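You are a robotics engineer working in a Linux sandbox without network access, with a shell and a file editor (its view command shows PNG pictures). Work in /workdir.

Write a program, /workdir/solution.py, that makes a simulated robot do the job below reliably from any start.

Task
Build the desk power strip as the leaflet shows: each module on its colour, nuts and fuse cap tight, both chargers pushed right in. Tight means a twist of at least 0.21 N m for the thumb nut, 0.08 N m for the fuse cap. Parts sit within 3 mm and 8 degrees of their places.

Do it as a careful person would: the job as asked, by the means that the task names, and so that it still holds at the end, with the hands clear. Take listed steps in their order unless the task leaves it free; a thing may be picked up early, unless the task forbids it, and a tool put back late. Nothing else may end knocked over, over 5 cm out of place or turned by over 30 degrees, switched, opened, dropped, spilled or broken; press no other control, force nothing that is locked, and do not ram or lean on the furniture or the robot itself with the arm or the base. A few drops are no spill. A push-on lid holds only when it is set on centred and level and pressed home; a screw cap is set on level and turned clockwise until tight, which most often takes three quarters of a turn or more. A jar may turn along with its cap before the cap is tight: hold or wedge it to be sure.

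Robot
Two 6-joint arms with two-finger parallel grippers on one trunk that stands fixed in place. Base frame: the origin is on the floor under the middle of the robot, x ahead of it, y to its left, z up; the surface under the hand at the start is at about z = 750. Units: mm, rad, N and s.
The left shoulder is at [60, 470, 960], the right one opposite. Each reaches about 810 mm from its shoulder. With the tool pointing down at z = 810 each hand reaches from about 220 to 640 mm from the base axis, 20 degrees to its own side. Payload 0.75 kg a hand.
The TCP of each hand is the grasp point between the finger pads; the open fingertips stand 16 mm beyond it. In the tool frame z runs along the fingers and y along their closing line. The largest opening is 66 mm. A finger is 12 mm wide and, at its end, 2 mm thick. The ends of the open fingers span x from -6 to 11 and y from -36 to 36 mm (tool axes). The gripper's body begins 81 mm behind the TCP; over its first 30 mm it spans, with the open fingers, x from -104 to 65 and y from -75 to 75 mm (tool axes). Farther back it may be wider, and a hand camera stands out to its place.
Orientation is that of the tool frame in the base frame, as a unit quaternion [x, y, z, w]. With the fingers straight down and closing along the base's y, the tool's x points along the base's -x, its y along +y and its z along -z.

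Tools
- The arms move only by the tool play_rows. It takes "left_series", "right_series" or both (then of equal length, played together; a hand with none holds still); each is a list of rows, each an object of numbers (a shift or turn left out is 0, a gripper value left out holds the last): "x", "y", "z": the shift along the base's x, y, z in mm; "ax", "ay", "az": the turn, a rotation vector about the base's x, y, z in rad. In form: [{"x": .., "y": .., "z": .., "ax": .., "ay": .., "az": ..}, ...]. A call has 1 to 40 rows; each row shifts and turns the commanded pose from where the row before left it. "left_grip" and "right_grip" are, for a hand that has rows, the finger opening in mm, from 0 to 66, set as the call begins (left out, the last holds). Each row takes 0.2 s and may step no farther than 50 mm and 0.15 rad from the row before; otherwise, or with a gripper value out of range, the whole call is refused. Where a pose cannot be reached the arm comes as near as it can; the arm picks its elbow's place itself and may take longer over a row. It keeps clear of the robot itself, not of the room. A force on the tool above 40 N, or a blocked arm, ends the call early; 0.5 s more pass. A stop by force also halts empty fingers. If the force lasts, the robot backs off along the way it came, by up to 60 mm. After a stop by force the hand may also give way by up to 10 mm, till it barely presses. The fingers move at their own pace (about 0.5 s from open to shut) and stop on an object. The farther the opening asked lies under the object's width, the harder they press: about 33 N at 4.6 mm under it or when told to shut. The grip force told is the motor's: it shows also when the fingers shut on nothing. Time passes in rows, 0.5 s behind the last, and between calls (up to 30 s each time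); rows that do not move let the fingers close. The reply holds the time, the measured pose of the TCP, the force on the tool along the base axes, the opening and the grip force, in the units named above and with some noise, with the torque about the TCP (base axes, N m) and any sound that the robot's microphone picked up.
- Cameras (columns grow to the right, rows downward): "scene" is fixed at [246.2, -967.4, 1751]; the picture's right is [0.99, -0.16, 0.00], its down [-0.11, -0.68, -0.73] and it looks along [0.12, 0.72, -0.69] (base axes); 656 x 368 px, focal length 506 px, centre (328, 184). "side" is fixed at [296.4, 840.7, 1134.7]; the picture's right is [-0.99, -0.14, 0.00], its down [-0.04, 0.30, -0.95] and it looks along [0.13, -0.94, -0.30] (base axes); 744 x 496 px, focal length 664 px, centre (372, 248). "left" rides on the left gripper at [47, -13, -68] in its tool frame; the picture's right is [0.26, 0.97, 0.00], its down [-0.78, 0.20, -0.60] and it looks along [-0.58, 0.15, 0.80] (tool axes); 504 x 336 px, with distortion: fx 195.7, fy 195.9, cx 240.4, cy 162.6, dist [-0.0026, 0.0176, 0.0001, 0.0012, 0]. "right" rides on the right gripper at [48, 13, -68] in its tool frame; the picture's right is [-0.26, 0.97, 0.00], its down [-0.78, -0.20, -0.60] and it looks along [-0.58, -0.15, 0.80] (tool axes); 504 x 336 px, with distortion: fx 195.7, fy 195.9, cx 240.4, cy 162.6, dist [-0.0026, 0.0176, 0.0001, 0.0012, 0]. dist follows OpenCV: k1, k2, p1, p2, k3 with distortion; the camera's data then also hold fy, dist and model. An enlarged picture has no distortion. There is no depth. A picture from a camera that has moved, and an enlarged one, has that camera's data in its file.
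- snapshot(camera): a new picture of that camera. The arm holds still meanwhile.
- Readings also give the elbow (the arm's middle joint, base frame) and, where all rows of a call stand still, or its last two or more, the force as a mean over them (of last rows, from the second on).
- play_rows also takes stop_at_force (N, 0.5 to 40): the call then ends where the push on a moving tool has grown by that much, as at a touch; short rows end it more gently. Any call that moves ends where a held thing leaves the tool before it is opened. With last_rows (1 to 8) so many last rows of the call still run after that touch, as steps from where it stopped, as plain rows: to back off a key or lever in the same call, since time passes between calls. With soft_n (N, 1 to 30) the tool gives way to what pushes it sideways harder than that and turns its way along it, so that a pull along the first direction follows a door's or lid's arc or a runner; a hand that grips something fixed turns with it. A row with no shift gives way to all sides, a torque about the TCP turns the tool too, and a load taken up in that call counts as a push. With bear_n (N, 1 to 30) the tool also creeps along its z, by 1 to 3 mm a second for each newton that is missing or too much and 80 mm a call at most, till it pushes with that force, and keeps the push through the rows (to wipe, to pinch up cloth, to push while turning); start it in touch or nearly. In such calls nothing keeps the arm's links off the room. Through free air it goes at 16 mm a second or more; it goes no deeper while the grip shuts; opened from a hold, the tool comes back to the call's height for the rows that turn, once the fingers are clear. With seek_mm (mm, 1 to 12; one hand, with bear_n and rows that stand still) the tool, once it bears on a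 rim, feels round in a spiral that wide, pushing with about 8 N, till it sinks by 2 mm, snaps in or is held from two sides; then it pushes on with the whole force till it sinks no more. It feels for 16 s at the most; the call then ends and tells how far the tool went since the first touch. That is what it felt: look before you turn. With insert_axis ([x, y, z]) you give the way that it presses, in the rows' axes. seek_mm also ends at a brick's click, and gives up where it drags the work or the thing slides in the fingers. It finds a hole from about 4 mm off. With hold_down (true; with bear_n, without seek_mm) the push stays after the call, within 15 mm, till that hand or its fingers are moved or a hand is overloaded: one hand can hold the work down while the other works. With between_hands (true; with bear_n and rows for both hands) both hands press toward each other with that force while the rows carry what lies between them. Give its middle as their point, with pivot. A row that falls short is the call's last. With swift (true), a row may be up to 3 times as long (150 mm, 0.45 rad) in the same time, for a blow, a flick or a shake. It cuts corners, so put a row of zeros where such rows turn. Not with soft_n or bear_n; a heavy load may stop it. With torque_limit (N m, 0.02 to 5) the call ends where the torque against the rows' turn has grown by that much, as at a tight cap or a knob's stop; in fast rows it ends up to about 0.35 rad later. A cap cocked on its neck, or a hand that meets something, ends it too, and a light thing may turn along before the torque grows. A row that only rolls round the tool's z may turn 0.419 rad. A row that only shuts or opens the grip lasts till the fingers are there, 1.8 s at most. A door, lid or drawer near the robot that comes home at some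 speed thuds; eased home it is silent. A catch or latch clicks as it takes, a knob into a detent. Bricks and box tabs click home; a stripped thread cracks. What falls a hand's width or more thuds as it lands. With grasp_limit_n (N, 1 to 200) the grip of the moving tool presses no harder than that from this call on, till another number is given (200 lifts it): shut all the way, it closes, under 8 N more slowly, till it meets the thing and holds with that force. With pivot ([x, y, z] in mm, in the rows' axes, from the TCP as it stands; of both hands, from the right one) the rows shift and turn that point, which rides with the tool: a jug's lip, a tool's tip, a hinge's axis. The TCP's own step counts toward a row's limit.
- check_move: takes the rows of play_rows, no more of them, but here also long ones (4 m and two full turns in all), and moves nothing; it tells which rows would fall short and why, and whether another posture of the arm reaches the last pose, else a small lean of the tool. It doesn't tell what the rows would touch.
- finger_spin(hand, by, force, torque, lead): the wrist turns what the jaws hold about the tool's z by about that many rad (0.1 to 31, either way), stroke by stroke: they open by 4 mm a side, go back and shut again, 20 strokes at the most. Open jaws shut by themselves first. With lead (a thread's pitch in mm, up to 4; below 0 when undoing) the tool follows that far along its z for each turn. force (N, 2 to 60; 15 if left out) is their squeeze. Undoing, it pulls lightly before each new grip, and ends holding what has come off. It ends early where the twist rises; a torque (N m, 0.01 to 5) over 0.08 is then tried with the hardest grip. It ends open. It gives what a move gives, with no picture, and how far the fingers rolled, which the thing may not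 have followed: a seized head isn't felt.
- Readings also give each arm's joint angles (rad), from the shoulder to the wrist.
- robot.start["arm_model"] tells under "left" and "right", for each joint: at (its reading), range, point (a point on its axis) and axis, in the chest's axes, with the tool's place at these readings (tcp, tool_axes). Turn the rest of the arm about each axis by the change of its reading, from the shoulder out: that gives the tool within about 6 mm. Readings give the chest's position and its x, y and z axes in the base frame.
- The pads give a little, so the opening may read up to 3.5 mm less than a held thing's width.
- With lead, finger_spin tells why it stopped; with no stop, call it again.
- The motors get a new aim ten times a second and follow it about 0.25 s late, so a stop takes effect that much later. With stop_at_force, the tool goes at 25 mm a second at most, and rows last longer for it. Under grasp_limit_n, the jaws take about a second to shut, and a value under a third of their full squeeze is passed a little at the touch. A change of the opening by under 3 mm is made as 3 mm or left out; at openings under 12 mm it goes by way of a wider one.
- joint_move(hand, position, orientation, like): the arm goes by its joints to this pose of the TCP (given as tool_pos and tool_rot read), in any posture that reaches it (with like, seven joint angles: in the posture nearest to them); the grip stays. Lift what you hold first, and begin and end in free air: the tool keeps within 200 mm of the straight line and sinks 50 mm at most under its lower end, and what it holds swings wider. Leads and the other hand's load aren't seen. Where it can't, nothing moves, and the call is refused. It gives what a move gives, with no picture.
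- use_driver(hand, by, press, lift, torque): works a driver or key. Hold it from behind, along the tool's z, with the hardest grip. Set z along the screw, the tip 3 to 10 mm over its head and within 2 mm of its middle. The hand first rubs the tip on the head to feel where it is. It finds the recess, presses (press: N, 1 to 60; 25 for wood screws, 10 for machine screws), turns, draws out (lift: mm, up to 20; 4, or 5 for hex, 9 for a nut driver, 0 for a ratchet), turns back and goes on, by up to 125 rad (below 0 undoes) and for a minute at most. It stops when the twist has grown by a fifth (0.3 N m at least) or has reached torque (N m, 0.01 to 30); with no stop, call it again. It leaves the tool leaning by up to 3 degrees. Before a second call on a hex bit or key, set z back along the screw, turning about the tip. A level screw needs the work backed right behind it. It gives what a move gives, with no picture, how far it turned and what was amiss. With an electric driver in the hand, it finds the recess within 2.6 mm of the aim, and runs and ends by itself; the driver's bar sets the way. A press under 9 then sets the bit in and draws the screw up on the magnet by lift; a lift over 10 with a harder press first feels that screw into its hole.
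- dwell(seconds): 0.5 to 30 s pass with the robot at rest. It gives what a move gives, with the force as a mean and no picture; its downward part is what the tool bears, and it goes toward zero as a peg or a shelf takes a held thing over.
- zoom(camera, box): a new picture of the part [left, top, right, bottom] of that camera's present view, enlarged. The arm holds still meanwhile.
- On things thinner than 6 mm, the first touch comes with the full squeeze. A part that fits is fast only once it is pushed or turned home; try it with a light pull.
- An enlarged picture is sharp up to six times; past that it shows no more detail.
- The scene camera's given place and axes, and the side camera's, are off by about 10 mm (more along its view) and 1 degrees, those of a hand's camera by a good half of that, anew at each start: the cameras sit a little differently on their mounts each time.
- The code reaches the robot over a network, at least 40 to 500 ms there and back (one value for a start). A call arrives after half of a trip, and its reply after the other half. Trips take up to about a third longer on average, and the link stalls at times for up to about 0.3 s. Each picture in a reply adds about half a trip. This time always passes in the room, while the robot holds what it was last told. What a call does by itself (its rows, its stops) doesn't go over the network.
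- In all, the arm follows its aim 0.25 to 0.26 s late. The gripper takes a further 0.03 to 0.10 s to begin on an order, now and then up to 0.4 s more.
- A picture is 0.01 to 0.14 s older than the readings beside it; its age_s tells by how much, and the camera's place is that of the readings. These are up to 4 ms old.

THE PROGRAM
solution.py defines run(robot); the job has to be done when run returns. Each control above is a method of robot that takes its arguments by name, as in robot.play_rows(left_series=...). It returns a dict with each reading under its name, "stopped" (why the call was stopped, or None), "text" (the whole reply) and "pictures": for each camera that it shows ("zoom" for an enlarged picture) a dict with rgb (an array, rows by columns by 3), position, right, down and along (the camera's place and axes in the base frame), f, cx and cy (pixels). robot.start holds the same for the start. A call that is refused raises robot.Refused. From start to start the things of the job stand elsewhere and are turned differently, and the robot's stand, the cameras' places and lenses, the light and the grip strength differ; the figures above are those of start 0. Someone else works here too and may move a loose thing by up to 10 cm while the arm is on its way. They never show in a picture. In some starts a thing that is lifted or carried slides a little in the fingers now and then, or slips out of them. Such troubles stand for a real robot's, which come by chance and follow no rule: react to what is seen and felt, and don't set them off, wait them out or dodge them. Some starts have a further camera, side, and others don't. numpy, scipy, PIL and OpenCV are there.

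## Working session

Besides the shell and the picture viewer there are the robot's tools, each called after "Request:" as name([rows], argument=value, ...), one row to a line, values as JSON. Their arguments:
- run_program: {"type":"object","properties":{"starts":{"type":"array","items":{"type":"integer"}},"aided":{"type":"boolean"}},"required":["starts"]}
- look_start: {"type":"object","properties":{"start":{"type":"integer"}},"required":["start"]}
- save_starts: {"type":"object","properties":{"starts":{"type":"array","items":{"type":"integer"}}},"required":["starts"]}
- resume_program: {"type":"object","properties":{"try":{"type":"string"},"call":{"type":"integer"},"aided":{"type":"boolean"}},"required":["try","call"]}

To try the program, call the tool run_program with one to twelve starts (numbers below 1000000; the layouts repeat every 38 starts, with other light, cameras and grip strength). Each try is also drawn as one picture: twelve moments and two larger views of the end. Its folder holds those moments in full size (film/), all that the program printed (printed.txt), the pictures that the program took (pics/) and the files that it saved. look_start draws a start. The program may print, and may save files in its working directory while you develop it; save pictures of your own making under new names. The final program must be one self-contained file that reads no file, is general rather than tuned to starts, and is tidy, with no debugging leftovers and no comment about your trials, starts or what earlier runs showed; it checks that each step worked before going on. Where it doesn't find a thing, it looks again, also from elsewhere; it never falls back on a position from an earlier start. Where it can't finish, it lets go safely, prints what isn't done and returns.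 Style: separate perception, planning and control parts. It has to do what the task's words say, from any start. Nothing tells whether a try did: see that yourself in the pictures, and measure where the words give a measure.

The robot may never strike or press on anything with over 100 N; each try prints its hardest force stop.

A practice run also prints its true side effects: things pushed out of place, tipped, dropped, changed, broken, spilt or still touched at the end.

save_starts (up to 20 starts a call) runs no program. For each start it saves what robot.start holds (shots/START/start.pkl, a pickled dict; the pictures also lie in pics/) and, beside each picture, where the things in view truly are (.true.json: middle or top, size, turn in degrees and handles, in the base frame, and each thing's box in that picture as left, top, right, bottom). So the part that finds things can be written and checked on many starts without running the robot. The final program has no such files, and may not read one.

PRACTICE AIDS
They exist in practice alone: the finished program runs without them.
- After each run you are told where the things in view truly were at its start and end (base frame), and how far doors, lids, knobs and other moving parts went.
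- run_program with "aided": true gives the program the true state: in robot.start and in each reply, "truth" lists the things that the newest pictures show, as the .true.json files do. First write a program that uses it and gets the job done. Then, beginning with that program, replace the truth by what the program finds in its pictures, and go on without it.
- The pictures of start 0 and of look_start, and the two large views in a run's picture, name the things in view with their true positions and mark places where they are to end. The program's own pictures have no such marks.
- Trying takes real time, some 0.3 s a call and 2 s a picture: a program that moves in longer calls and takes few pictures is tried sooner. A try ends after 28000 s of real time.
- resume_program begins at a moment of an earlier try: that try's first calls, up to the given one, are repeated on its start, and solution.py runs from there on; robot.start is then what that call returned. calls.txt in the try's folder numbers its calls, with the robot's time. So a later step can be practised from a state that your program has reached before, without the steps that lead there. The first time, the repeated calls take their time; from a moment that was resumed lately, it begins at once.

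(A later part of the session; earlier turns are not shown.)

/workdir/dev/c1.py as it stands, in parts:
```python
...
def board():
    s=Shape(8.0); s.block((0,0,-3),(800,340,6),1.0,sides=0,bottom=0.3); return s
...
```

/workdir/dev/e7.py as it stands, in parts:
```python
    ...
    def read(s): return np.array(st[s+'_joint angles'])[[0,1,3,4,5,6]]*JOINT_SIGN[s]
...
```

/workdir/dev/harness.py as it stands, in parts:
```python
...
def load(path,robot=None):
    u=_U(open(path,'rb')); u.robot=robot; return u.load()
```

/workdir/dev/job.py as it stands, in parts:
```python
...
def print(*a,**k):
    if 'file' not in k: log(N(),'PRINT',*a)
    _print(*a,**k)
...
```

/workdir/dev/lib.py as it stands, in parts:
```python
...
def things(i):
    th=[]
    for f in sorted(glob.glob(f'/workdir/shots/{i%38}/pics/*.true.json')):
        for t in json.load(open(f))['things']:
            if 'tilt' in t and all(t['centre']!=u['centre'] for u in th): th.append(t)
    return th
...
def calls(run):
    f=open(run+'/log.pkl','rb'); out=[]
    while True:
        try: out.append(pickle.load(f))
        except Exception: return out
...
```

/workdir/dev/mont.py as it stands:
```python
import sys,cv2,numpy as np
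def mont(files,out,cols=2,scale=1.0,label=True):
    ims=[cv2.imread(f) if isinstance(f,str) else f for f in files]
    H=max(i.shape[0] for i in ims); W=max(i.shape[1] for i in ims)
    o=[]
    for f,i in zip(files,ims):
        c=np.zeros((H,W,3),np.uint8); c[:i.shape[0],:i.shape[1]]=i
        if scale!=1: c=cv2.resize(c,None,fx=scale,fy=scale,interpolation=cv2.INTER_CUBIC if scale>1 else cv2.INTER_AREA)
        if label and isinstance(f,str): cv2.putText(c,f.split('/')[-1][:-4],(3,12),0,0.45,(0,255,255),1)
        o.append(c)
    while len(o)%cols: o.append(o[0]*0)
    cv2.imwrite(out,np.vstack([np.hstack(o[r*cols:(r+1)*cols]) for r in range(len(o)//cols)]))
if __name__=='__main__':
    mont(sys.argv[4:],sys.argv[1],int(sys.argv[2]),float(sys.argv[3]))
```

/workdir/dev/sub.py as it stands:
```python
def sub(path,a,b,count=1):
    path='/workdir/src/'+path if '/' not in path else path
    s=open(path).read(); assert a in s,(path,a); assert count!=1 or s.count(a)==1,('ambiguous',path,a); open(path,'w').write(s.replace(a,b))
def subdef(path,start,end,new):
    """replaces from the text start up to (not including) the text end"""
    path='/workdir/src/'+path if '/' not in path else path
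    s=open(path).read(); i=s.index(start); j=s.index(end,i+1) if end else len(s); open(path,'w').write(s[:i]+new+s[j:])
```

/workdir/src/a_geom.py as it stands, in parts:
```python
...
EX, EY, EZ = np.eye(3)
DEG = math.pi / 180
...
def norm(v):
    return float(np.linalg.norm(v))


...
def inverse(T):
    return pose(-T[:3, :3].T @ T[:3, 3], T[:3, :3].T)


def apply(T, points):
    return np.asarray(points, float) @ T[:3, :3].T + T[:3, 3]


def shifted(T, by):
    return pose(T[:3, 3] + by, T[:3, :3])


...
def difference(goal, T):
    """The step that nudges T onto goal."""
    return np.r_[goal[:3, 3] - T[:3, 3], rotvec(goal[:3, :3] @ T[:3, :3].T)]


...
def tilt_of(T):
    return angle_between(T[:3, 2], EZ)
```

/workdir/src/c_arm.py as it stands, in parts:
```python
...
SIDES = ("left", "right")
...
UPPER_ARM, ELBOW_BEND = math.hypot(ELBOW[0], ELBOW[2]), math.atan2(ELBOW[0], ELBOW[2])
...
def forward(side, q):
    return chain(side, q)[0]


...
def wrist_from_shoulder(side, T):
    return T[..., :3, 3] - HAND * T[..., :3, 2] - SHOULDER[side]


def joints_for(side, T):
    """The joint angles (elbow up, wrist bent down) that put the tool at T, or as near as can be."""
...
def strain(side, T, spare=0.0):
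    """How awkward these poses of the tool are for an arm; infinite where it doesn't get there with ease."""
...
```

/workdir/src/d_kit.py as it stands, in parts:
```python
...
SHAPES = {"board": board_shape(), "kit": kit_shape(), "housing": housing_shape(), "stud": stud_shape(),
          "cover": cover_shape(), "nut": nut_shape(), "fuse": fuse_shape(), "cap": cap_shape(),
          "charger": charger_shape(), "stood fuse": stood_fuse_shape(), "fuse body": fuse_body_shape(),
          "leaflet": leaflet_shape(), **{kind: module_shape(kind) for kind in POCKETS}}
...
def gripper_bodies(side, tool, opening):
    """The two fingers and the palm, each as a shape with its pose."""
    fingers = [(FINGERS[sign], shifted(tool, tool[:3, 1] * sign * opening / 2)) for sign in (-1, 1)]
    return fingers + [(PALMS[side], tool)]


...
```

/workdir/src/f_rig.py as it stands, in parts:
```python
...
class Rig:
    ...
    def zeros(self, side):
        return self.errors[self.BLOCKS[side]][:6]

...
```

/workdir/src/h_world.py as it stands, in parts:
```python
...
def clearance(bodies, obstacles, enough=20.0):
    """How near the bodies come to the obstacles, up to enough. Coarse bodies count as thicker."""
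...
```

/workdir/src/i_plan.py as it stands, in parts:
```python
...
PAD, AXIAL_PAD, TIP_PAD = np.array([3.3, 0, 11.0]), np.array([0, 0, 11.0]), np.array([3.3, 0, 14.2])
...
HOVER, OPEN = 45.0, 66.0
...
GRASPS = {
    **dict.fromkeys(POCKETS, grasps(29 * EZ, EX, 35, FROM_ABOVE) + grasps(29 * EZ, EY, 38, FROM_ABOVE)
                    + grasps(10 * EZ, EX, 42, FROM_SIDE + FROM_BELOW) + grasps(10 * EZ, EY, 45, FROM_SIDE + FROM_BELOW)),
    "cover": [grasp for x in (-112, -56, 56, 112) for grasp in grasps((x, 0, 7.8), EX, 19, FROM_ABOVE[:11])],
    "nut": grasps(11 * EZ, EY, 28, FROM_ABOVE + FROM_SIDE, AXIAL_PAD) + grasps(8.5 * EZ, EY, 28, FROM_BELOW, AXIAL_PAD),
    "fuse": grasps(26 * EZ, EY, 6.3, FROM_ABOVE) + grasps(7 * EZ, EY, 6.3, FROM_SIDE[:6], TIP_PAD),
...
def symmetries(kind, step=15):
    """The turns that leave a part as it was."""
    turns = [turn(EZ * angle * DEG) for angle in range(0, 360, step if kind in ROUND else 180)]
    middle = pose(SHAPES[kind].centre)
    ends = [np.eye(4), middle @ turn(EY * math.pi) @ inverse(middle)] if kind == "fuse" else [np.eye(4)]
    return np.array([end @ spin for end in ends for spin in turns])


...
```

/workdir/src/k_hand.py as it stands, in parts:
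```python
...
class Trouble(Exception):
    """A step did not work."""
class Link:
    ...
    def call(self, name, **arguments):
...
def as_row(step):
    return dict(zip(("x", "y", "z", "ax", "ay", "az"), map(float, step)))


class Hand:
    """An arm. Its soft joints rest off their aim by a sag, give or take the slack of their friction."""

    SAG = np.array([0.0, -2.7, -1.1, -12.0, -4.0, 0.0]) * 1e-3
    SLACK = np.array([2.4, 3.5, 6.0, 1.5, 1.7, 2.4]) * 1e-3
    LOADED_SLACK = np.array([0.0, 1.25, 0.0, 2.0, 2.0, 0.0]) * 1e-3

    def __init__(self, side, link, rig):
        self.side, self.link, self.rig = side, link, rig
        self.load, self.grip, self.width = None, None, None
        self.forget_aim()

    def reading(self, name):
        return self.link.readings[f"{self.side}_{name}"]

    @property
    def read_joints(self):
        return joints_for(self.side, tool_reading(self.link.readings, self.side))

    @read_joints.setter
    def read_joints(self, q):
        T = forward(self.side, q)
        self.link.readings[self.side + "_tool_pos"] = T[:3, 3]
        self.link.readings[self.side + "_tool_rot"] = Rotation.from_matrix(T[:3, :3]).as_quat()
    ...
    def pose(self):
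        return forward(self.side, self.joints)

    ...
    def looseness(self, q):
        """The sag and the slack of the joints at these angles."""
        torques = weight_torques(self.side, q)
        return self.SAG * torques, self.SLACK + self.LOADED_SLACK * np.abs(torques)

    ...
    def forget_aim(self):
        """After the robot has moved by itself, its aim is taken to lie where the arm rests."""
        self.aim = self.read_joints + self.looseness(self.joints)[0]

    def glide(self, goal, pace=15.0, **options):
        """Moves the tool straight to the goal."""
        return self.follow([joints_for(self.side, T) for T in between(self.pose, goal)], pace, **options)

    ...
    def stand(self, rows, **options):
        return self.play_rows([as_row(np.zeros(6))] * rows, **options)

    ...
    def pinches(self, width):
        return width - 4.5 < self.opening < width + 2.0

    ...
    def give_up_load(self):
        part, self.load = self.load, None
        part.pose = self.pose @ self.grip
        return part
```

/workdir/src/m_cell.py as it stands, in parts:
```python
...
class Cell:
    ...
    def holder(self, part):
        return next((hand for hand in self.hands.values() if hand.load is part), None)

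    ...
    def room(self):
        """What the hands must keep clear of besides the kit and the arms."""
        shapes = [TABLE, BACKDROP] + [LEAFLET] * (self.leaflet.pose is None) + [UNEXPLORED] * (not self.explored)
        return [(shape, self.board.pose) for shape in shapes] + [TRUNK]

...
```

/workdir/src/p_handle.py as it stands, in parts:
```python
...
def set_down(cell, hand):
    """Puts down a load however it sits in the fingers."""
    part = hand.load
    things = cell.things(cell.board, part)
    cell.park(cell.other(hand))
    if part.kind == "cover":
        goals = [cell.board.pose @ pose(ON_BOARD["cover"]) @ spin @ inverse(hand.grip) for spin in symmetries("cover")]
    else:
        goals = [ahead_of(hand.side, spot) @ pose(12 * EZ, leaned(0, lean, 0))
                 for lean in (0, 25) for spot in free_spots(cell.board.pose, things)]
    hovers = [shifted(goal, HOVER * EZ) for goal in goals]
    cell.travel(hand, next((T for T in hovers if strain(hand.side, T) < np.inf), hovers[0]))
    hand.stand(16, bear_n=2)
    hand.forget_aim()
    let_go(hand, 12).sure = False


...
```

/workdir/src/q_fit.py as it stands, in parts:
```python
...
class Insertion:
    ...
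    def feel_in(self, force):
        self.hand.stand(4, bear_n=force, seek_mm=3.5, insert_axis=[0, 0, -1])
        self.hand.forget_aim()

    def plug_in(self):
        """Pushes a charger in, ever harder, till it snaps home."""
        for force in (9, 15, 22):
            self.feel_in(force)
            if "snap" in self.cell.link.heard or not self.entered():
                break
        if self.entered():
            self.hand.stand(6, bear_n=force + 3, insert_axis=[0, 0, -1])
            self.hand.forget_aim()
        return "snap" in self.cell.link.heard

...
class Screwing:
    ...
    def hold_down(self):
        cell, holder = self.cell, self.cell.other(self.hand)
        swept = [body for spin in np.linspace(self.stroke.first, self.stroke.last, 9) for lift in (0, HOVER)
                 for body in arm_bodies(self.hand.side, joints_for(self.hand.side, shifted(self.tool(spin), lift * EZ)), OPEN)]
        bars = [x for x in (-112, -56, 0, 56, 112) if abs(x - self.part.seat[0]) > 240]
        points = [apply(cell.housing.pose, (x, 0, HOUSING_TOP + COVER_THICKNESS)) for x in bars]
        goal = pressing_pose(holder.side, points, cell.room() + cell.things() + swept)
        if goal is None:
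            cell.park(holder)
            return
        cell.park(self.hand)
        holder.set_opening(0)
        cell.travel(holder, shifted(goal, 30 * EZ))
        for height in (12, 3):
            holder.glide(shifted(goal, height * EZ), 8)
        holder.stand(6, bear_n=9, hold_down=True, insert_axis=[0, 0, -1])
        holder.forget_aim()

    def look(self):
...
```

```bash
cd /workdir && for r in runs/03[12]_*; do echo -n "$r: "; awk '/PLAN cover/{f=1} /PLAN nut/{f=0} f' $r/dev.txt | grep -E "PLAN cover|go 56" | awk '/PLAN/{if(!p){printf "%s %s | ",$(NF-1),$NF;p=1}} /go 56/{gsub(/[\[\]]/," "); printf "z%s off%s; ",$7,$12}'; echo; done
```

```text
runs/031_start0: pick:r20/w19 seat:r20/w19 | z55.2 off1.9; 
runs/031_start1: pick:l30/w19 seat:l30/w19 | z65.7 off4.0; z63.1 off4.5; z55. off1.1; 
runs/031_start12: pick:l20/w19 seat:l20/w19 | z53.7 off1.3; 
runs/031_start2: pick:r0/w19 seat:r0/w19 | z54.2 off0.7; 
runs/031_start5: pick:r0/w19 seat:r0/w19 | z53.1 off1.4; 
runs/031_start7: pick:r20/w19 seat:r20/w19 | z58.4 off4.9; z56.9 off0.9; 
runs/032_start39: pick:l30/w19 seat:l30/w19 | z54.8 off1.5; 
runs/032_start40: pick:r0/w19 seat:r0/w19 | z55.2 off1.3; 
runs/032_start43: pick:r0/w19 seat:r0/w19 | z56.3 off1.7; 
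runs/032_start49: 6] None | z56.3 off2.1; 
runs/032_start50: pick:l20/w19 seat:l20/w19 | z56.1 off0.5; 
runs/032_start51: 6] None | z56.6 off1.2; 
runs/032_start52: pick:l38/w19 seat:l38/w19 | z63.6 off4.0; z63.2 off0.4; z59.4 off4.6; z63.5 off2.9; z64.6 off5.2; z59.9 off3.7; 
runs/032_start54: pick:l30/w19 seat:l30/w19 | z57.1 off0.7; 
runs/032_start61: 6] None | z55.6 off1.3; 
runs/032_start65: pick:r20/w19 seat:r20/w19 | z56.3 off0.7; 
runs/032_start73: pick:l38/w19 seat:l38/w19 | z55.6 off0.4; 
runs/032_start74: pick:l38/w19 seat:l38/w19 | z63.2 off2.2; z56.1 off1.6; 
```

```bash
cd /workdir && cat runs/032_start54/printed.txt | head -30; awk '/PLAN charger/{f=1} f' runs/032_start54/dev.txt | cut -c1-170 | head -60; grep -B12 -A6 "missed the fuse" runs/032_start54/dev.txt | cut -c1-170
```

```text
Trying again: the nut is not where it was.
Trying again: the left hand missed the fuse.
Trying again: the hands find no way to take the charger to its seat.
Trying again: the hands find no way to take the charger to its seat.
Trying again: the hands find no way to take the charger to its seat.
Trying again: the hands find no way to take the charger to its seat.
Trying again: the hands find no way to take the charger to its seat.
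Trying again: the hands find no way to take the charger to its seat.
Giving up: the charger could not be fitted.
Not done: charger.
calls 1010 cpu 102
903 PLAN charger 13.0 [346  95  28] pick:r20/w26 pass:l78/w26 lay:l0/w26 pick:l52/w26 seat:l38/w26
907   sight_loose charger r d [5.1 0.6 0.9 0.2 0.7 1.5] sup 0.84 212
909   sight_loose charger r d [-0.7 -0.1  0.6 -0.3 -0.3 -1.7] sup 0.86 177
911   arrive [-1.7 -1.4 -0.3 -0.2  0.3 -0.3]
912   shut right 26 25.0 33.5
915   sight_load charger r d [0.6 0.2 0.7 1.1 0.2 2. ] sup 0.78 182
915 PLAN charger 13.0 [346  95  58] pass:l78/w26 lay:l0/w26 pick:l52/w26 seat:l38/w26
915 HAND_OVER 
918   sight_load charger r d [-0.3 -0.2  0.2  0.9  0.1 -1. ] sup 0.85 180
920   hand_over charger l d [-1.6 -0.9 -2.1  0.1 -0.2  0.2] sup 0.86 190
922   hand_over charger l d [-0.6  0.1 -0.9 -0.5  0.7 -0.7] sup 0.90 205
924   hand_over charger l d [-0.2 -0.1 -0.4 -0.1  0.4 -0.7] sup 0.87 204
925   arrive [-1.5 -1.1  1.1  0.1 -0.   0. ]
927   shut left 26 24.8 33.1
931   sight_load charger l d [-0.6  1.  -0.1  0.9 -1.4  1.6] sup 0.88 199
931 PLAN charger 13.0 [ 100 -139  123] lay:l2/w26 pick:l52/w26 seat:l38/w26
931 LAY 
933   sight_load charger l d [-0.  -0.1  0.2  0.4 -0.   0. ] sup 0.85 198
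939 PLAN charger 13.0 [   0 -110   18] pick:l52/w26 seat:l38/w26
942   sight_loose charger l d [ 0.5 -0.  -2.  -0.4 -0.4  0.2] sup 0.74 208
944   sight_loose charger l d [ 0.4  0.  -0.1 -0.1 -0.2 -0.1] sup 0.75 239
946   arrive [ 0.2  0.3  0.3  0.3  0.  -0. ]
947   shut left 26 24.8 33.1
950   sight_load charger l d [ 0.8 -1.9  0.6 -0.  -1.7 -0.2] sup 0.79 181
950 PLAN charger 13.0 [   3 -109   59] seat:l39/w26
953   witness [-107. -189.   81.]
955   sight_strip strip l d [ 1.3  0.9  0.3  0.  -0.2 -0. ] sup 0.71 225
955   sight_strip socket module l d [-0.4 -0.1  0.1] sup 0.76 144
955   sight_strip strip r d [ 1.  -2.7  0.4 -0.2 -0.5  0. ] sup 0.67 260
955   sight_strip socket module r d [-0.3 -0.5  0.1] sup 0.71 197
955   sight_load charger l+r d [-0.6 -0.2  0.5 -0.4 -0.4 -1.4] sup 0.76 260
955   go 0.0 at [ 0.4 -0.1 79.6] [ 0.3 -0.1 -1.3] off 0.4 Fz 4.2
956   go 64.2 at [-1.2  1.2 62.2] [-0.1  0.2 -0.1] off 1.7 Fz 0.5
958   sight_strip strip l d [ 0.5  0.6 -0.2  0.3 -0.2 -0.1] sup 0.63 279
958   sight_strip socket module l d [-0.9 -0.1  0.2] sup 0.70 176
958   sight_strip strip r d [ 1.2 -3.3  0.5 -0.2 -0.5  0. ] sup 0.63 266
958   sight_strip socket module r d [-0.4 -0.6  0.1] sup 0.67 208
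958   sight_load charger l+r d [ 0.4  0.2 -0.4  0.1  0.6  0.9] sup 0.75 310
958   go 0.0 at [-0.8  1.  62.6] [-0.5 -0.   0.8] off 1.3 Fz 0.5
959   go 57.2 at [ 0.9 -0.3 55.7] [-0.1  0.   0.1] off 1.0 Fz -0.3
961   sight_strip strip l d [ 1.  -0.2  0.   0.2 -0.1 -0.2] sup 0.63 196
961   sight_strip socket module l d [-1.1 -0.2  0.2] sup 0.76 141
961   sight_strip strip r d [ 1.3 -2.8  0.5 -0.2 -0.4 -0. ] sup 0.65 269
961   sight_strip socket module r d [-0.3 -0.7  0.1] sup 0.68 213
961   sight_load charger l+r d [-0.1  0.   0.1  0.2 -0.4  0.1] sup 0.71 356
961   go 0.0 at [ 0.8 -0.3 55.7] [0.5 0.3 0.1] off 0.8 Fz -0.3
962   go 52.2 at [-0.6 -2.9 49.1] [-0.3  0.3 -0.2] off 3.0 Fz 1.2
963   go 46.2 at [-1.3 -0.3 46.7] [-0.1  0.  -0.2] off 1.3 Fz 2.0
964   go 40.2 at [-0.5  1.7 44.6] [ 0.4 -0.3  0. ] off 1.8 Fz 4.7
965   STOP left stopped in row 4 (left hand): it sank and bears again, or is held from two sides; the commanded pose is now th []
965   go -1.0 at [-0.1  3.2 38.9] [ 1.5 -0.7  0.2] off 3.2 Fz 2.6
966   STOP left stopped in row 4 (left hand): it sank and bears again, or is held from two sides; the commanded pose is now th ['heard: snap']
966   go -1.0 at [ 0.7  5.7 32.9] [ 5.1 -0.8  0.8] off 5.8 Fz 1.3
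966   go -2.0 at [ 0.7  5.7 32.9] [ 5.1 -0.8  0.8] off 5.8 Fz 1.3
966   plugged True
970   sight_strip strip l d [ 2.1  0.1 -0.5  0.1 -0.2 -0.4] sup 0.65 142
970   sight_fitted charger l d [-1.1 -0.8  0.4] sup 0.83 201
970 INSPECT charger
975   inspect charger True score 0.43 [311. 101.  21.] tilt 75
975   inspect charger False score 0.65 [308. 103.  16.] tilt 55
739   banding 0.56
741   arrive [ 0.9 -0.1  0.7 -0.1 -0.   0. ]
742   shut right 6.3 4.8 32.5
745   sight_load fuse r d [-2.5 -0.5  5.9  2.5 -8.9 -0.2] sup 0.84 85
745 PLAN fuse 13.0 [270  14  54] pass:l85/w6 seat:l10/w6
745 HAND_OVER 
748   sight_load fuse r d [ 1.1  3.5  0.8 -0.3  0.  -0.1] sup 0.83 106
750   hand_over fuse l d [-1.1 -5.2 -1.3  3.  -0.  -4.2] sup 0.80 79
752   hand_over fuse l d [-1.5 -2.7 -1.4 -1.5  0.   0.2] sup 0.76 73
754   hand_over fuse l d [-0.7 -0.5 -0.2 -0.2  0.   0.9] sup 0.77 71
756   arrive [ 0.4 -1.8  0.5 -0.  -0.2 -0. ]
759   shut left 6.3 9.0 32.6
759 PRINT Trying again: the left hand missed the fuse.
765 PLAN fuse 13.0 [ 99 -64 190] pass:l88/w6 seat:l10/w6
765 HAND_OVER 
768   sight_load fuse r d [-0.6  1.  -0.3  0.9  0.  -2.5] sup 0.75 116
770   hand_over fuse l d [-2.5 -5.  -1.9  1.5  0.1  0.6] sup 0.80 87
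772   hand_over fuse l d [-0.8 -1.2 -0.5 -0.1  0.   0.2] sup 0.81 87
774   hand_over fuse l d [-0.1 -0.  -0.3  0.1  0.   0.4] sup 0.82 85
```

```bash
cd /workdir && awk '/970 INSPECT charger/{f=1} f' runs/032_start54/dev.txt | cut -c1-170 | head -12; grep -E "found|charger" runs/032_start54/dev.txt | head -3 | cut -c1-700;  for s in 49 51 61; do grep "PLAN cover" runs/032_start$s/dev.txt | head -4; done; ls runs/032_start54/o | grep -E "^097[0-9]"; python3 dev/mont.py /tmp/m.jpg 3 1 runs/032_start54/o/097[2-9]_i0.jpg runs/032_start54/o/0907*
```

```text
970 INSPECT charger
975   inspect charger True score 0.43 [311. 101.  21.] tilt 75
975   inspect charger False score 0.65 [308. 103.  16.] tilt 55
975 PLAN charger 13.0 [308 102  16] None
975 PLAN charger 6.0 [308 102  16] None
975 PRINT Trying again: the hands find no way to take the charger to its seat.
977 INSPECT charger
981   inspect charger True score 0.47 [310. 102.  20.] tilt 77
981   inspect charger False score 0.78 [309. 102.  19.] tilt 49
981 PLAN charger 13.0 [309 102  19] None
981 PLAN charger 6.0 [309 102  19] None
981 PRINT Trying again: the hands find no way to take the charger to its seat.
43   found 11 of 11 [('network module', 0.79, [-350, 9, 16], 0), ('switch module', 0.85, [92, -125, 17], 0), ('socket module', 0.81, [-40, -122, 15], 0), ('socket module', 0.81, [-361, 79, 17], 0), ('nut', 0.79, [182, -152, 7], 0), ('fuse module', 0.87, [-329, -55, 24], 0), ('nut', 0.87, [-247, -113, 8], 0), ('charger', 0.74, [346, 95, 29], 0), ('charging module', 0.74, [-270, 94, 17], 2), ('cap', 0.69, [378, -1, 13], 91), ('charger', 0.56, [306, 97, 18], 39)]
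432   found 1 of 1 [('nut', 0.86, [-9, -98, 7], 0)]
903 PLAN charger 13.0 [346  95  28] pick:r20/w26 pass:l78/w26 lay:l0/w26 pick:l52/w26 seat:l38/w26
260 PLAN cover 13.0 [  0 130   6] None
260 PLAN cover 6.0 [  0 130   6] pick:l30/w19 seat:l30/w19
273 PLAN cover 13.0 [ -1 125  44] seat:l30/w19
252 PLAN cover 13.0 [  0 130   6] None
252 PLAN cover 6.0 [  0 130   6] pick:l30/w19 seat:l30/w19
264 PLAN cover 13.0 [  0 127  41] seat:l29/w19
282 PLAN cover 13.0 [  0 130   6] None
282 PLAN cover 6.0 [  0 130   6] pick:l30/w19 seat:l30/w19
294 PLAN cover 13.0 [  0 127  35] seat:l29/w19
0970_mcharger.jpg
0970_strip.jpg
0973_i0.jpg
0973_i1.jpg
0975_i0.jpg
0975_i1.jpg
0979_i0.jpg
0979_i1.jpg
```

View /tmp/m.jpg

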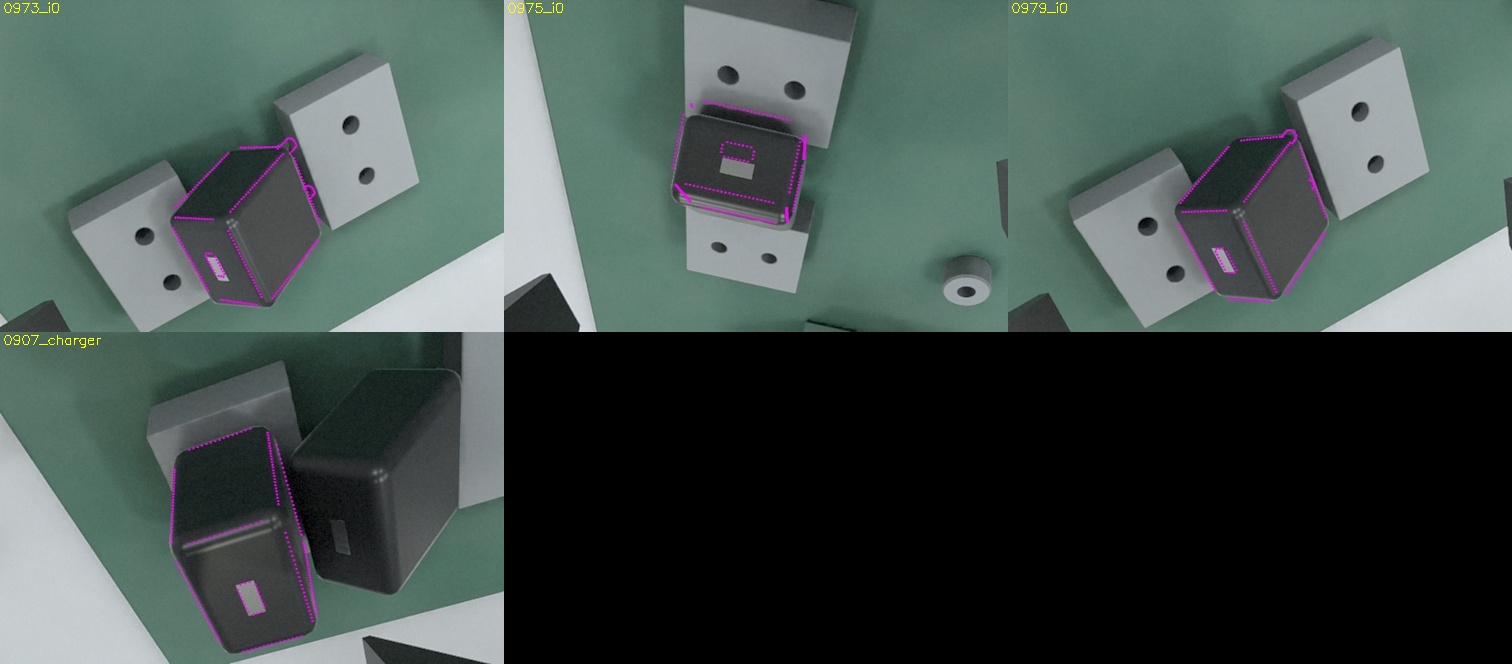

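```bash
cd /workdir && export OMP_NUM_THREADS=1 && cat > dev/t34.py <<'E'
exec(open('/workdir/dev/lib.py').read())
cell,_=load('runs/032_start54/c981.pkl')
part=[p for p in cell.parts if p.kind=='charger' and p.seat is None][0]
print(part.middle, apply(inverse(cell.board.pose),part.middle), part.pose[:3,:3])
things_=cell.things(cell.board,part); obs=things_+[cell.board.body]+cell.room()
names=[next((k for k,v in SHAPES.items() if v is s),'x') for s,_ in obs]
for side in SIDES:
  for gi,g in enumerate(GRASPS['charger']):
    for S in symmetries('charger'):
        T=part.pose@S@g.tool; lean=180-tilt_of(T)/DEG
        far=norm(wrist_from_shoulder(side,T))
        if lean<60 and far<600:
            cl=[clearance(gripper_bodies(side,T,g.width+6),[o],5) for o in obs]
            print(side,gi,g.width,apply(g.tool,PAD).round(0),'lean %.0f far %.0f'%(lean,far),strain(side,T,3).round(1),strain(side,shifted(T,HOVER*EZ),3).round(1),joints_for(side,T).round(1),'%.1f'%min(cl),names[int(np.argmin(cl))])
E
python3 dev/t34.py
```

```text
[ 639.81 -204.73  775.39] [309.16 102.11  19.39] [[ 0.01  1.   -0.01]
 [-0.66  0.   -0.75]
 [-0.75  0.02  0.66]]
right 0 36 [ 0.  0. 43.] lean 49 far 587 inf 0.7 [0.2 1.2 0.7 0.9 1.2 1.4] 5.0 housing
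right 0 36 [ 0.  0. 43.] lean 49 far 587 inf 0.7 [ 0.2  1.2  0.7  0.9  1.2 -1.7] 5.0 housing
right 1 36 [ 0.  0. 44.] lean 59 far 587 inf 0.9 [0.1 1.2 0.7 1.1 1.3 1.3] 2.2 x
right 1 36 [ 0.  0. 44.] lean 39 far 590 inf inf [ 0.2  1.2  0.6  0.7  1.2 -1.6] 5.0 housing
right 2 36 [ 0.  0. 44.] lean 39 far 590 0.9 inf [0.2 1.2 0.7 0.7 1.2 1.5] 5.0 housing
right 2 36 [ 0.  0. 44.] lean 59 far 587 inf 0.8 [ 0.1  1.2  0.7  1.1  1.3 -1.8] 5.0 housing
right 3 36 [ 0.  0. 45.] lean 29 far 597 inf inf [ 0.3  1.2  0.5  0.5  1.3 -1.4] 5.0 housing
right 4 36 [ 0.  0. 45.] lean 29 far 596 inf inf [0.2 1.2 0.6 0.5 1.3 1.7] 5.0 housing
right 21 26 [ 0.  0. 43.] lean 49 far 584 inf inf [0.2 1.2 0.7 0.9 1.2 3. ] -1.5 board
right 21 26 [ 0.  0. 43.] lean 49 far 590 inf 0.8 [ 0.2  1.2  0.7  0.9  1.3 -0.1] -1.5 board
right 22 26 [ 0.  0. 44.] lean 50 far 548 0.4 0.4 [0.2 1.  1.1 1.  0.9 2.8] -1.8 board
right 23 26 [ 0.  0. 44.] lean 50 far 554 0.3 0.2 [ 0.2  1.   1.   1.   1.  -0.3] -2.0 board
right 24 26 [ 0.  0. 45.] lean 52 far 516 0.5 0.5 [0.2 0.9 1.3 1.3 0.7 2.6] -2.4 board
right 25 26 [ 0.  0. 45.] lean 52 far 521 0.4 0.3 [ 0.2  0.9  1.3  1.2  0.7 -0.6] -1.9 board
right 26 26 [ 0.  0. 45.] lean 56 far 487 0.8 0.7 [0.2 0.9 1.5 1.6 0.5 2.2] -3.4 board
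right 27 26 [ 0.  0. 45.] lean 56 far 492 0.7 0.6 [ 0.2  0.9  1.4  1.6  0.5 -0.9] -2.4 board
right 28 26 [ 0.  0. 45.] lean 60 far 469 inf 1.2 [0.3 0.8 1.6 2.1 0.5 1.8] -5.4 board
right 29 26 [ 0.  0. 45.] lean 60 far 473 inf 1.1 [ 0.3  0.8  1.5  2.   0.5 -1.3] -3.1 board
```

```bash
cd /workdir && export OMP_NUM_THREADS=1 && cat dev/t32.py | head -60; cat > dev/t35.py <<'E'
exec(open('/workdir/dev/lib.py').read())
TR=pickle.load(open('/tmp/TR.pkl','rb'))
for key in [k for k in TR if k[0].endswith('52') and k[1]=='left']:
  for t in TR[key]:
    if 250<t['n']<325:
        a=t['aims']; print(t['n'],len(a)-1,'z %.1f'%t['z'],'daim',((a[-1]-a[0])*1e3).round(0),'last',((a[-1]-a[-2])*1e3).round(0)[[0,1,2]],'dq',((t['q']-t['q0'])*1e3).round(0),'off',((a[-1]-t['q'])*1e3).round(0))
E
python3 dev/t35.py
```

```text
exec(open('/workdir/dev/lib.py').read())
SAG=np.array([0,-1.8,-2.3,-9,-6,0])*1e-3
def segments(run,s):
    L=calls(run); segs=[]; cmd=None
    for e in L:
        A=e['call'][1]
        if s+'_tool_pos' not in e or s+'_series' not in A: continue
        T=tool_reading(e,s); kind='start' if cmd is None else 'stop' if e.get('stopped') else 'seek' if 'seek_mm' in A else 'hold' if 'hold_down' in A else 'bear' if 'bear_n' in A else None
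        if kind:
            if segs: segs[-1]['end']=cmd
            cmd=T.copy(); segs.append(dict(kind=kind,T0=T,rows=[],n=e['n'],why=(e.get('stopped') or '')[20:60])); continue
        for r in A[s+'_series']: cmd=nudged(cmd,np.array([r.get(k,0) for k in ('x','y','z','ax','ay','az')]))
        q=joints_for(s,T); qc=joints_for(s,cmd)
        if q[4]>0.45 and q[2]>0.6:
            Ji=np.linalg.inv(jacobian(s,qc,cmd[:3,3])); segs[-1]['rows'].append((np.c_[Ji[:,:3],Ji[:,3:]@cmd[:3,:3]],SAG*weight_torques(s,q)-wrap(qc-q)))
    segs[-1]['end']=cmd
    W=1/np.array([3,12,8,4,6,6])
    for g in segs:
        g['d']=None
        if len(g['rows'])>=15:
            A=np.vstack([m*W[:,None] for m,_ in g['rows']]); y=np.concatenate([v*W for _,v in g['rows']]); g['d']=np.linalg.lstsq(A,y,rcond=None)[0]
    return segs
def fix(T,d): return shifted(T@turn(d[3:]),d[:3])
K=np.array([1,1,1,1e3,1e3,1e3]); out=collections.defaultdict(list)
for run in sorted(glob.glob('runs/03[12]_*')):
    for s in SIDES:
        S=segments(run,s)
        for k,g in enumerate(S):
            if g['d'] is None: continue
            C=fix(g['T0'],g['d']); q=joints_for(s,g['T0']); F=ahead_of(s,g['T0'][:3,3])[:3,:3]; B=np.kron(np.eye(2),F.T)
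            a=B@difference(C,g['T0'])*K; b=B@difference(C,forward(s,q+SAG*weight_torques(s,q)))*K
            c=B@difference(C,fix(S[k-1]['end'],S[k-1]['d']))*K if k and S[k-1]['d'] is not None else np.full(6,np.nan)
            out[g['kind']].append(np.r_[a,b,c])
for k,v in out.items():
    v=np.array(v); print(k,len(v))
    for name,x in zip(('vs measured','vs meas+sag','vs prev C'),np.split(v,3,1)):
        if np.isfinite(x).any(): print('   ',name,np.nanmedian(x,0).round(1),'sd',np.nanstd(x,0).round(1))
252 9 z 858.7 daim [-116. -306.  474.  109.  -45. -219.] last [ 0. 17. 13.] dq [-118. -333.  448.   98.  -27. -205.] off [  2. -12.   3.   6.  -7.   2.]
257 3 z 845.3 daim [  5.  14.  27.  32. -39. -46.] last [2. 5. 9.] dq [  1.  15.  23.  25. -31. -34.] off [  7. -13.   8.  14. -14. -10.]
260 2 z 835.0 daim [  5.  17.   2.  13. -19. -21.] last [2. 8. 1.] dq [  7.  15.  13.  23. -30. -29.] off [  4. -11.  -3.   4.  -3.  -2.]
263 3 z 830.9 daim [ -5.  13.  -5.   5.  -7. -14.] last [-2.  4. -2.] dq [  0.   9.  -1.   6.  -4. -13.] off [-1. -6. -7.  3. -6. -4.]
264 2 z 830.7 daim [ -0.  11.  -6.  10. -10. -13.] last [-0.  5. -3.] dq [  0.   3.   2.  19. -18. -10.] off [ -1.   2. -15.  -6.   3.  -6.]
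265 5 z 851.8 daim [  3. -82. -15. -35.  39.  63.] last [  0. -11.  -5.] dq [ -0. -34. -16. -40.  40.  54.] off [  2. -47. -13.  -1.   1.   3.]
268 1 z 853.4 daim [ -4.  -8.  22.   7.  -1. -28.] last [-4. -8. 22.] dq [  0. -10.  11.  -2.  -2. -22.] off [ -3. -45.  -2.   8.   2.  -2.]
269 6 z 850.7 daim [ -5.  38.   6.  12.  -7. -11.] last [-0.  4.  1.] dq [ -2.   2.   8.  17.  -7. -14.] off [-6. -9. -4.  3.  3.  0.]
272 2 z 838.9 daim [-2. 17.  5.  7. -9. -9.] last [-2.  7.  5.] dq [-2. 20.  1.  2. -0. -8.] off [ -5. -12.  -0.   8.  -6.  -1.]
275 1 z 835.0 daim [  0.  10.  -4.   4. -14.  -6.] last [ 0. 10. -4.] dq [ -1.   7.   4.   8. -20.  -8.] off [-4. -9. -8.  4.  0.  1.]
276 2 z 830.7 daim [  2.  14.  -9.  10.  -3. -11.] last [ 1.  7. -5.] dq [-0.  8. -1.  4. -2. -4.] off [ -2.  -4. -17.   9.  -1.  -6.]
277 3 z 830.3 daim [  2.  11.   2.  10.  -9. -13.] last [1. 4. 1.] dq [ -2.   4.  -2.  18.  -0. -21.] off [  2.   3. -12.   1. -10.   1.]
278 5 z 850.0 daim [ -3. -83. -13. -38.  55.  59.] last [ -0. -11.  -4.] dq [ -0. -34. -12. -38.  40.  56.] off [ -0. -47. -13.   1.   5.   5.]
281 2 z 848.6 daim [  4.  11.  13.  -7. -14. -10.] last [2. 5. 6.] dq [  2.  -1.   6.  -8. -13.  -2.] off [  2. -35.  -7.   2.   4.  -3.]
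284 5 z 845.3 daim [  2.  35.   3.  25. -15. -25.] last [0. 5. 0.] dq [  3.   7.   4.  19. -15. -25.] off [ 0. -6. -9.  8.  5. -3.]
287 3 z 830.2 daim [  9.  22.  -1. -18. -14.  17.] last [2. 6. 2.] dq [  5.  25.   1.  -7. -10.  16.] off [  4.  -9. -10.  -3.   1.  -2.]
288 2 z 827.1 daim [  2.   8.   1.   6. -14. -18.] last [1. 4. 1.] dq [  2.   7.  -0.   4. -11.  -1.] off [  4.  -8.  -9.  -1.  -1. -18.]
289 3 z 824.1 daim [ -0.  11.   4.  12. -10. -13.] last [-0.  4.  1.] dq [  0.   7.   0.  12. -13.  -3.] off [  4.  -5.  -5.  -1.   2. -29.]
290 5 z 850.0 daim [ -0. -82. -30. -49.  51.  93.] last [  0. -12.  -5.] dq [  2. -38. -26. -51.  54.  62.] off [  2. -48.  -9.   1.  -2.   3.]
292 2 z 851.2 daim [0. 0. 0. 0. 0. 0.] last [0. 0. 0.] dq [-0. -2.  0.  1. -0. -2.] off [  2. -46.  -9.   1.  -1.   5.]
293 2 z 878.9 daim [  0. -35. -34. -35.  43.  47.] last [  0. -20. -15.] dq [  0. -38. -26. -36.  38.  49.] off [  2. -43. -17.   2.   3.   3.]
295 2 z 863.8 daim [ -6.  43.  51.  31. -30. -59.] last [-3. 22. 25.] dq [  1.   3.  47.  27. -35. -51.] off [ -4.  -3. -13.   6.   9.  -6.]
299 3 z 846.2 daim [  7.  18.  21. -16. -53. -25.] last [ 2.  5. 10.] dq [  0.  25.  13.  -8. -44. -34.] off [  3. -10.  -5.  -2.  -0.   4.]
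302 1 z 843.6 daim [  5.   2.  15.  25. -30. -13.] last [ 5.  2. 15.] dq [  4.   1.  12.  16. -27.  -7.] off [ 4. -9. -3.  6. -3. -2.]
305 2 z 831.9 daim [ -0.  14.   2.   9.  -5. -14.] last [-0.  7.  1.] dq [-0. 20.  1.  4. -5. -7.] off [  4. -15.  -2.  11.  -3.  -9.]
306 1 z 831.6 daim [  1.   4.   3.  16. -11. -21.] last [1. 4. 3.] dq [  0.   1.   4.  23.  -9. -25.] off [  4. -12.  -3.   5.  -5.  -4.]
307 3 z 831.2 daim [ -0.  11.   2.  10. -10. -14.] last [-0.  4.  1.] dq [ 0.  5. -4. 13. -5. -7.] off [  4.  -6.   3.   1. -10. -12.]
308 5 z 855.4 daim [ -1. -78. -32. -38.  52.  64.] last [  0. -12.  -5.] dq [  1. -36. -21. -40.  47.  52.] off [  3. -48.  -8.   4.  -4.   1.]
311 2 z 860.9 daim [ -6. -13.  15. -25.   6.  14.] last [-3. -7.  7.] dq [  0. -17.   8. -25.  -1.  14.] off [ -3. -45.  -1.   4.   2.   1.]
312 8 z 849.3 daim [ -2.  49.  12.  22. -17. -28.] last [-0.  3.  2.] dq [ -3.  16.  14.  26. -15. -28.] off [ -2. -12.  -4.   0.   0.   1.]
315 2 z 834.9 daim [  2.  18.   0.   4. -12.  -6.] last [1. 9. 0.] dq [-1. 25. -1.  2. -2. -6.] off [  1. -19.  -3.   2. -10.   2.]
318 3 z 834.1 daim [  4.  11.   8.  17. -26. -23.] last [1. 4. 3.] dq [ -0.   2.   5.  17. -29. -24.] off [  5. -10.  -0.   2.  -8.   2.]
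319 3 z 831.4 daim [  1.  11.   2.  11. -10. -14.] last [1. 4. 0.] dq [ 1.  6. -0.  9. -9.  5.] off [  5.  -6.   3.   4.  -8. -18.]
320 5 z 854.0 daim [ -3. -80. -29. -49.  43.  78.] last [  0. -12.  -5.] dq [  1. -42.  -5. -44.  27.  57.] off [  1. -44. -22.  -1.   8.   4.]
323 2 z 855.8 daim [  3.  -2.  12.   8.  11. -22.] last [ 2. -1.  6.] dq [  2.  -3.  -2.   1.  16. -12.] off [  2. -42.  -8.   6.   2.  -6.]
324 6 z 851.1 daim [  1.  41.   9.  17. -24. -23.] last [0. 4. 1.] dq [ -0.   7.   8.  23. -17. -34.] off [ 4. -8. -7. -0. -5.  5.]
```

```bash
cd /workdir && awk '$1>=327 && $1<=352' runs/032_start52/dev.txt | grep -v sight_strip | cut -c1-150; ls runs/032_start52/o | grep -E "^03(3[3-9]|4)" | tr '\n' ' '
```

```text
327   go 73.0 at [-1.8 -0.9 70.2] [-0.5  0.2 -0.1] off 2.2 Fz 1.3
329   sight_load cover l+r d [-0.1  0.   0.2 -0.5  0.4 -0.2] sup 0.87 439
329   go 0.0 at [-1.7  1.  68.5] [-0.8 -0.3 -0. ] off 2.0 Fz 1.3
330   go 62.0 at [-1.   1.6 65.1] [ 0.3 -0.4 -0.1] off 2.1 Fz 3.2
331   go 56.0 at [-0.3  0.6 59.9] [ 0.6  0.8 -0.9] off 3.7 Fz 4.7
332   go 48.0 at [-0.2  2.8 54.7] [ 1.1  1.2 -1.7] off 8.6 Fz 8.6
334   sight_load cover l+r d [ 0.2 -0.6 -1.7  1.8 -1.7 -0.1] sup 0.61 517
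334   go 0.0 at [ 2.   4.4 53.5] [ 2.7  2.8 -2.1] off 11.7 Fz 8.6
335 PRINT Trying again: the cover does not go into its seat.
338 SET_DOWN 
344 RELOCATE_LONG cover
351   find_long cover l+r d [ 2.2 -1.5 -0.4  0.   0.1 -0.2] sup 0.89 706
351 PLAN cover 13.0 [  5 146   5] None
351 PLAN cover 6.0 [  5 146   5] None
351 PRINT Trying again: the hands find no way to take the cover to its seat.
0333_cover2.jpg 0333_mstud.jpg 0333_strip.jpg 0334_cover.jpg 0334_strip.jpg 0348_cover.jpg 
```

```bash
cd /workdir && export OMP_NUM_THREADS=1 && grep -n "extra" src/*.py | cut -c1-140; cat > dev/t36.py <<'E'
exec(open('/workdir/dev/lib.py').read())
from scipy.optimize import least_squares
TR=pickle.load(open('/tmp/TR.pkl','rb'))
for j in range(6):
    X=[];Y=[]
    for key,tr in TR.items():
        for t in tr:
            a=t['aims'][:,j]; mv=t['q'][j]-t['q0'][j]
            if t['q'][4]<0.45 or abs(mv)<0.012 or len(a)<2 or len(t['opt'])>1: continue
            sg=np.sign(mv)
            if (np.diff(a)[-3:]*sg>1e-4).all() and (t['z']>835 or sg<0 or j!=1) and not (j==5 and abs(mv)<0.3):
                g=t['g'][j]; X.append((1,g,sg,sg*abs(g))); Y.append((a[-1]-t['q'][j])*1e3)
    X=np.array(X);Y=np.array(Y)
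    for cols in ([0,1,2,3],[1,2,3]):
        r=least_squares(lambda p:X[:,cols]@p-Y,np.zeros(len(cols)),loss='soft_l1',f_scale=4)
        print(j,len(Y),'g %.1f±%.1f'%(X[:,1].mean(),X[:,1].std()),r.x.round(2),'mad %.1f'%(1.48*np.median(abs(r.fun))))
E
python3 dev/t36.py
```

```text
src/k_hand.py:80:    def rows(self, way, pace, extra=0.0):
src/k_hand.py:90:            aims.append(q - self.rig.zeros(self.side) + sag + side * slack + extra)
src/k_hand.py:119:    def follow(self, way, pace=30.0, touching=False, extra=0.0, **options):
src/k_hand.py:122:        rows, aims = self.rows(way, pace, extra)
0 1710 g 0.0±0.0 [-0.19 -1.9   1.6   0.  ] mad 2.5
0 1710 g 0.0±0.0 [0.   1.63 0.  ] mad 2.5
1 3090 g 8.1±2.0 [-0.42 -2.21  1.4   1.64] mad 4.1
1 3090 g 8.1±2.0 [-2.26  1.75  1.6 ] mad 4.1
2 3561 g 3.9±0.3 [-0.61 -2.88  5.05  0.51] mad 7.3
2 3561 g 3.9±0.3 [-3.04  5.04  0.51] mad 7.3
3 2081 g -0.0±0.2 [-0.29 -8.88  1.86  3.51] mad 3.6
3 2081 g -0.0±0.2 [-8.76  1.86  3.56] mad 3.6
4 4844 g 0.1±0.2 [ 1.66 -3.39  2.94  0.81] mad 5.5
4 4844 g 0.1±0.2 [-0.32  2.87  0.49] mad 5.8
5 1835 g -0.0±0.0 [-1.79 -3.88  3.5   0.  ] mad 5.0
5 1835 g -0.0±0.0 [0.   4.11 0.  ] mad 5.1
```

```bash
cd /workdir && cp -r src src_032 && cat > /tmp/e1.py <<'E'
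exec(open('/workdir/dev/sub.py').read())
subdef('k_hand.py','class Hand:','    def reading(self, name):','''class Hand:
    """An arm. Its soft joints rest off their aim by a sag, give or take the slack of their friction.

    The aim tells where in their slack the joints stand; the command is the sum of the rows played.
    """

    SAG = np.array([0.0, -2.25, -3.0, -9.0, -4.0, 0.0]) * 1e-3
    SLACK = np.array([1.8, 1.8, 6.8, 1.8, 2.6, 3.2]) * 1e-3
    LOADED_SLACK = np.array([0.0, 1.6, 0.0, 3.0, 1.0, 0.0]) * 1e-3

    def __init__(self, side, link, rig):
        self.side, self.link, self.rig = side, link, rig
        self.load, self.grip, self.width = None, None, None
        self.aim = self.command = self.resting_aim()

''')
subdef('k_hand.py','    def rows(self, way, pace','    def glide(self','''    def resting_aim(self):
        return self.read_joints + self.looseness(self.joints)[0]

    def rows(self, way, pace, bearing):
        """The rows that take the joints along the way, each pulled through its slack, and the last aim."""
        last = self.joints
        if bearing is None:
            bearing = np.clip((self.aim - self.resting_aim()) / self.looseness(last)[1], -1, 1)
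        aims = [self.aim]
        for q in way:
            bearing, last = np.clip(bearing + (q - last) / 0.003, -1, 1), q
            sag, slack = self.looseness(q)
            aims.append(q - self.rig.zeros(self.side) + sag + bearing * slack)
        commands = np.array(aims) + self.command - self.aim
        commands[1:, 2] = np.maximum(commands[1:, 2], ELBOW_BEND + 0.15)
        poses = [forward(self.side, command) for command in commands]
        steps = np.array([difference(b, a) for a, b in zip(poses, poses[1:])])
        lengths = np.maximum(np.linalg.norm(steps[:, :3], axis=1) / pace, np.linalg.norm(steps[:, 3:], axis=1) / 0.12)
        marks = np.r_[0, np.cumsum(lengths + 1e-9)]
        count = math.ceil(marks[-1])
        shares = np.arange(1, count + 1) / count
        if count > 3:
            count = math.ceil(1.2 * count)
            shares = np.interp(np.arange(1, count + 1) / count, (0, 0.15, 0.85, 1), (0, 0.08, 0.92, 1))
        commands = np.array([np.interp(shares * marks[-1], marks, column) for column in commands.T]).T
        poses = poses[:1] + [forward(self.side, command) for command in commands]
        return [as_row(difference(b, a)) for a, b in zip(poses, poses[1:])], commands[-1]

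    def play_rows(self, rows, **options):
        """One call of the robot. Raises Trouble where the load has gone."""
        reply = self.link.call("play_rows", **{self.side + "_series": rows}, **options)
        if "bear_n" in options:
            attitude = forward(self.side, self.command)[:3, :3]
            self.aim = self.command = joints_for(self.side, pose(self.reading("tool_pos"), attitude))
        elif reply["stopped"]:
            self.aim = self.command = self.resting_aim()
        if self.load and ("left the tool" in (reply["stopped"] or "") or not self.pinches(self.width)):
            self.aim = self.command = self.resting_aim()
            part = self.give_up_load()
            part.sure = False
            raise Trouble(f"the {part.kind} has left the {self.side} hand")
        return reply

    def follow(self, way, pace=30.0, touching=False, bearing=None, **options):
        """Moves the joints along the way. Returns why the robot stopped early, if it did."""
        start = self.joints
        rows, command = self.rows(way, pace, bearing)
        for first in range(0, len(rows), 40):
            stopped = self.play_rows(rows[first:first + 40], **options)["stopped"]
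            if stopped:
                return stopped
        self.aim, self.command = self.aim + command - self.command, command
        if not touching:
            self.correct_aim(way[-1] - (way[-2] if len(way) > 1 else start), way[-1] - start)
        return None

    def correct_aim(self, last_step, whole_way):
        """In free air, a joint that was driven far rests at the end of its slack, and any within it."""
        middle, slack = self.resting_aim(), self.looseness(self.joints)[1]
        driven = (np.abs(last_step) > 0.006) & (last_step * whole_way > 0)
        self.aim = np.where(driven, middle + np.sign(last_step) * slack,
                            np.clip(self.aim, middle - slack, middle + slack))
        if np.abs(whole_way[:3]).max() > 0.25:
            self.command = self.command + 0.08 * (self.aim - self.command)

    def press(self, rows, force, **options):
        """Lets the robot press the tool straight down."""
        self.stand(rows, bear_n=force, insert_axis=[0, 0, -1], **options)

''')
sub('q_fit.py','''        self.hand.stand(4, bear_n=force, seek_mm=3.5, insert_axis=[0, 0, -1])
        self.hand.forget_aim()
''','''        self.hand.press(4, force, seek_mm=3.5)
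''')
sub('q_fit.py','''            self.hand.stand(6, bear_n=force + 3, insert_axis=[0, 0, -1])
            self.hand.forget_aim()
''','''            self.hand.press(6, force + 3)
''')
sub('q_fit.py','''        holder.stand(6, bear_n=9, hold_down=True, insert_axis=[0, 0, -1])
        holder.forget_aim()
''','''        holder.press(6, 9, hold_down=True)
''')
sub('p_handle.py','''    hand.stand(16, bear_n=2)
    hand.forget_aim()
''','''    hand.press(16, 2)
''')
E
python3 /tmp/e1.py; grep -n "forget_aim" src/*.py; grep -h "left the tool\|left the" runs/032_start5[01]/dev.txt runs/032_start73/dev.txt | head -5 | cut -c1-250; python3 - <<'E'
exec(open('/workdir/dev/lib.py').read())
for r in ('032_start50','032_start51','032_start73','031_start12','030_start12'):
    for e in calls('runs/'+r):
        if e.get('stopped') and 'left the' in e['stopped']: print(r,e['n'],e['stopped'][:300],[l for l in e['text'].split('\n') if 'heard' in l])
E
```

```text
267 PRINT Trying again: the nut has left the right hand.
297 PRINT Trying again: the nut has left the left hand.
272 PRINT Trying again: the cover has left the left hand.
032_start50 267 stopped in row 5 (right hand): the held thing left the tool; the commanded pose is now the measured one []
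032_start51 297 stopped in row 8 (left hand): the held thing left the tool; the commanded pose is now the measured one []
032_start73 272 stopped in row 1 (left hand): the held thing left the tool; the commanded pose is now the measured one []
031_start12 129 stopped in row 2 (left hand): the held thing left the tool; the commanded pose is now the measured one []Traceback (most recent call last):
  File "<stdin>", line 3, in <module>
  File "<string>", line 26, in calls
FileNotFoundError: [Errno 2] No such file or directory: 'runs/030_start12/log.pkl'
```

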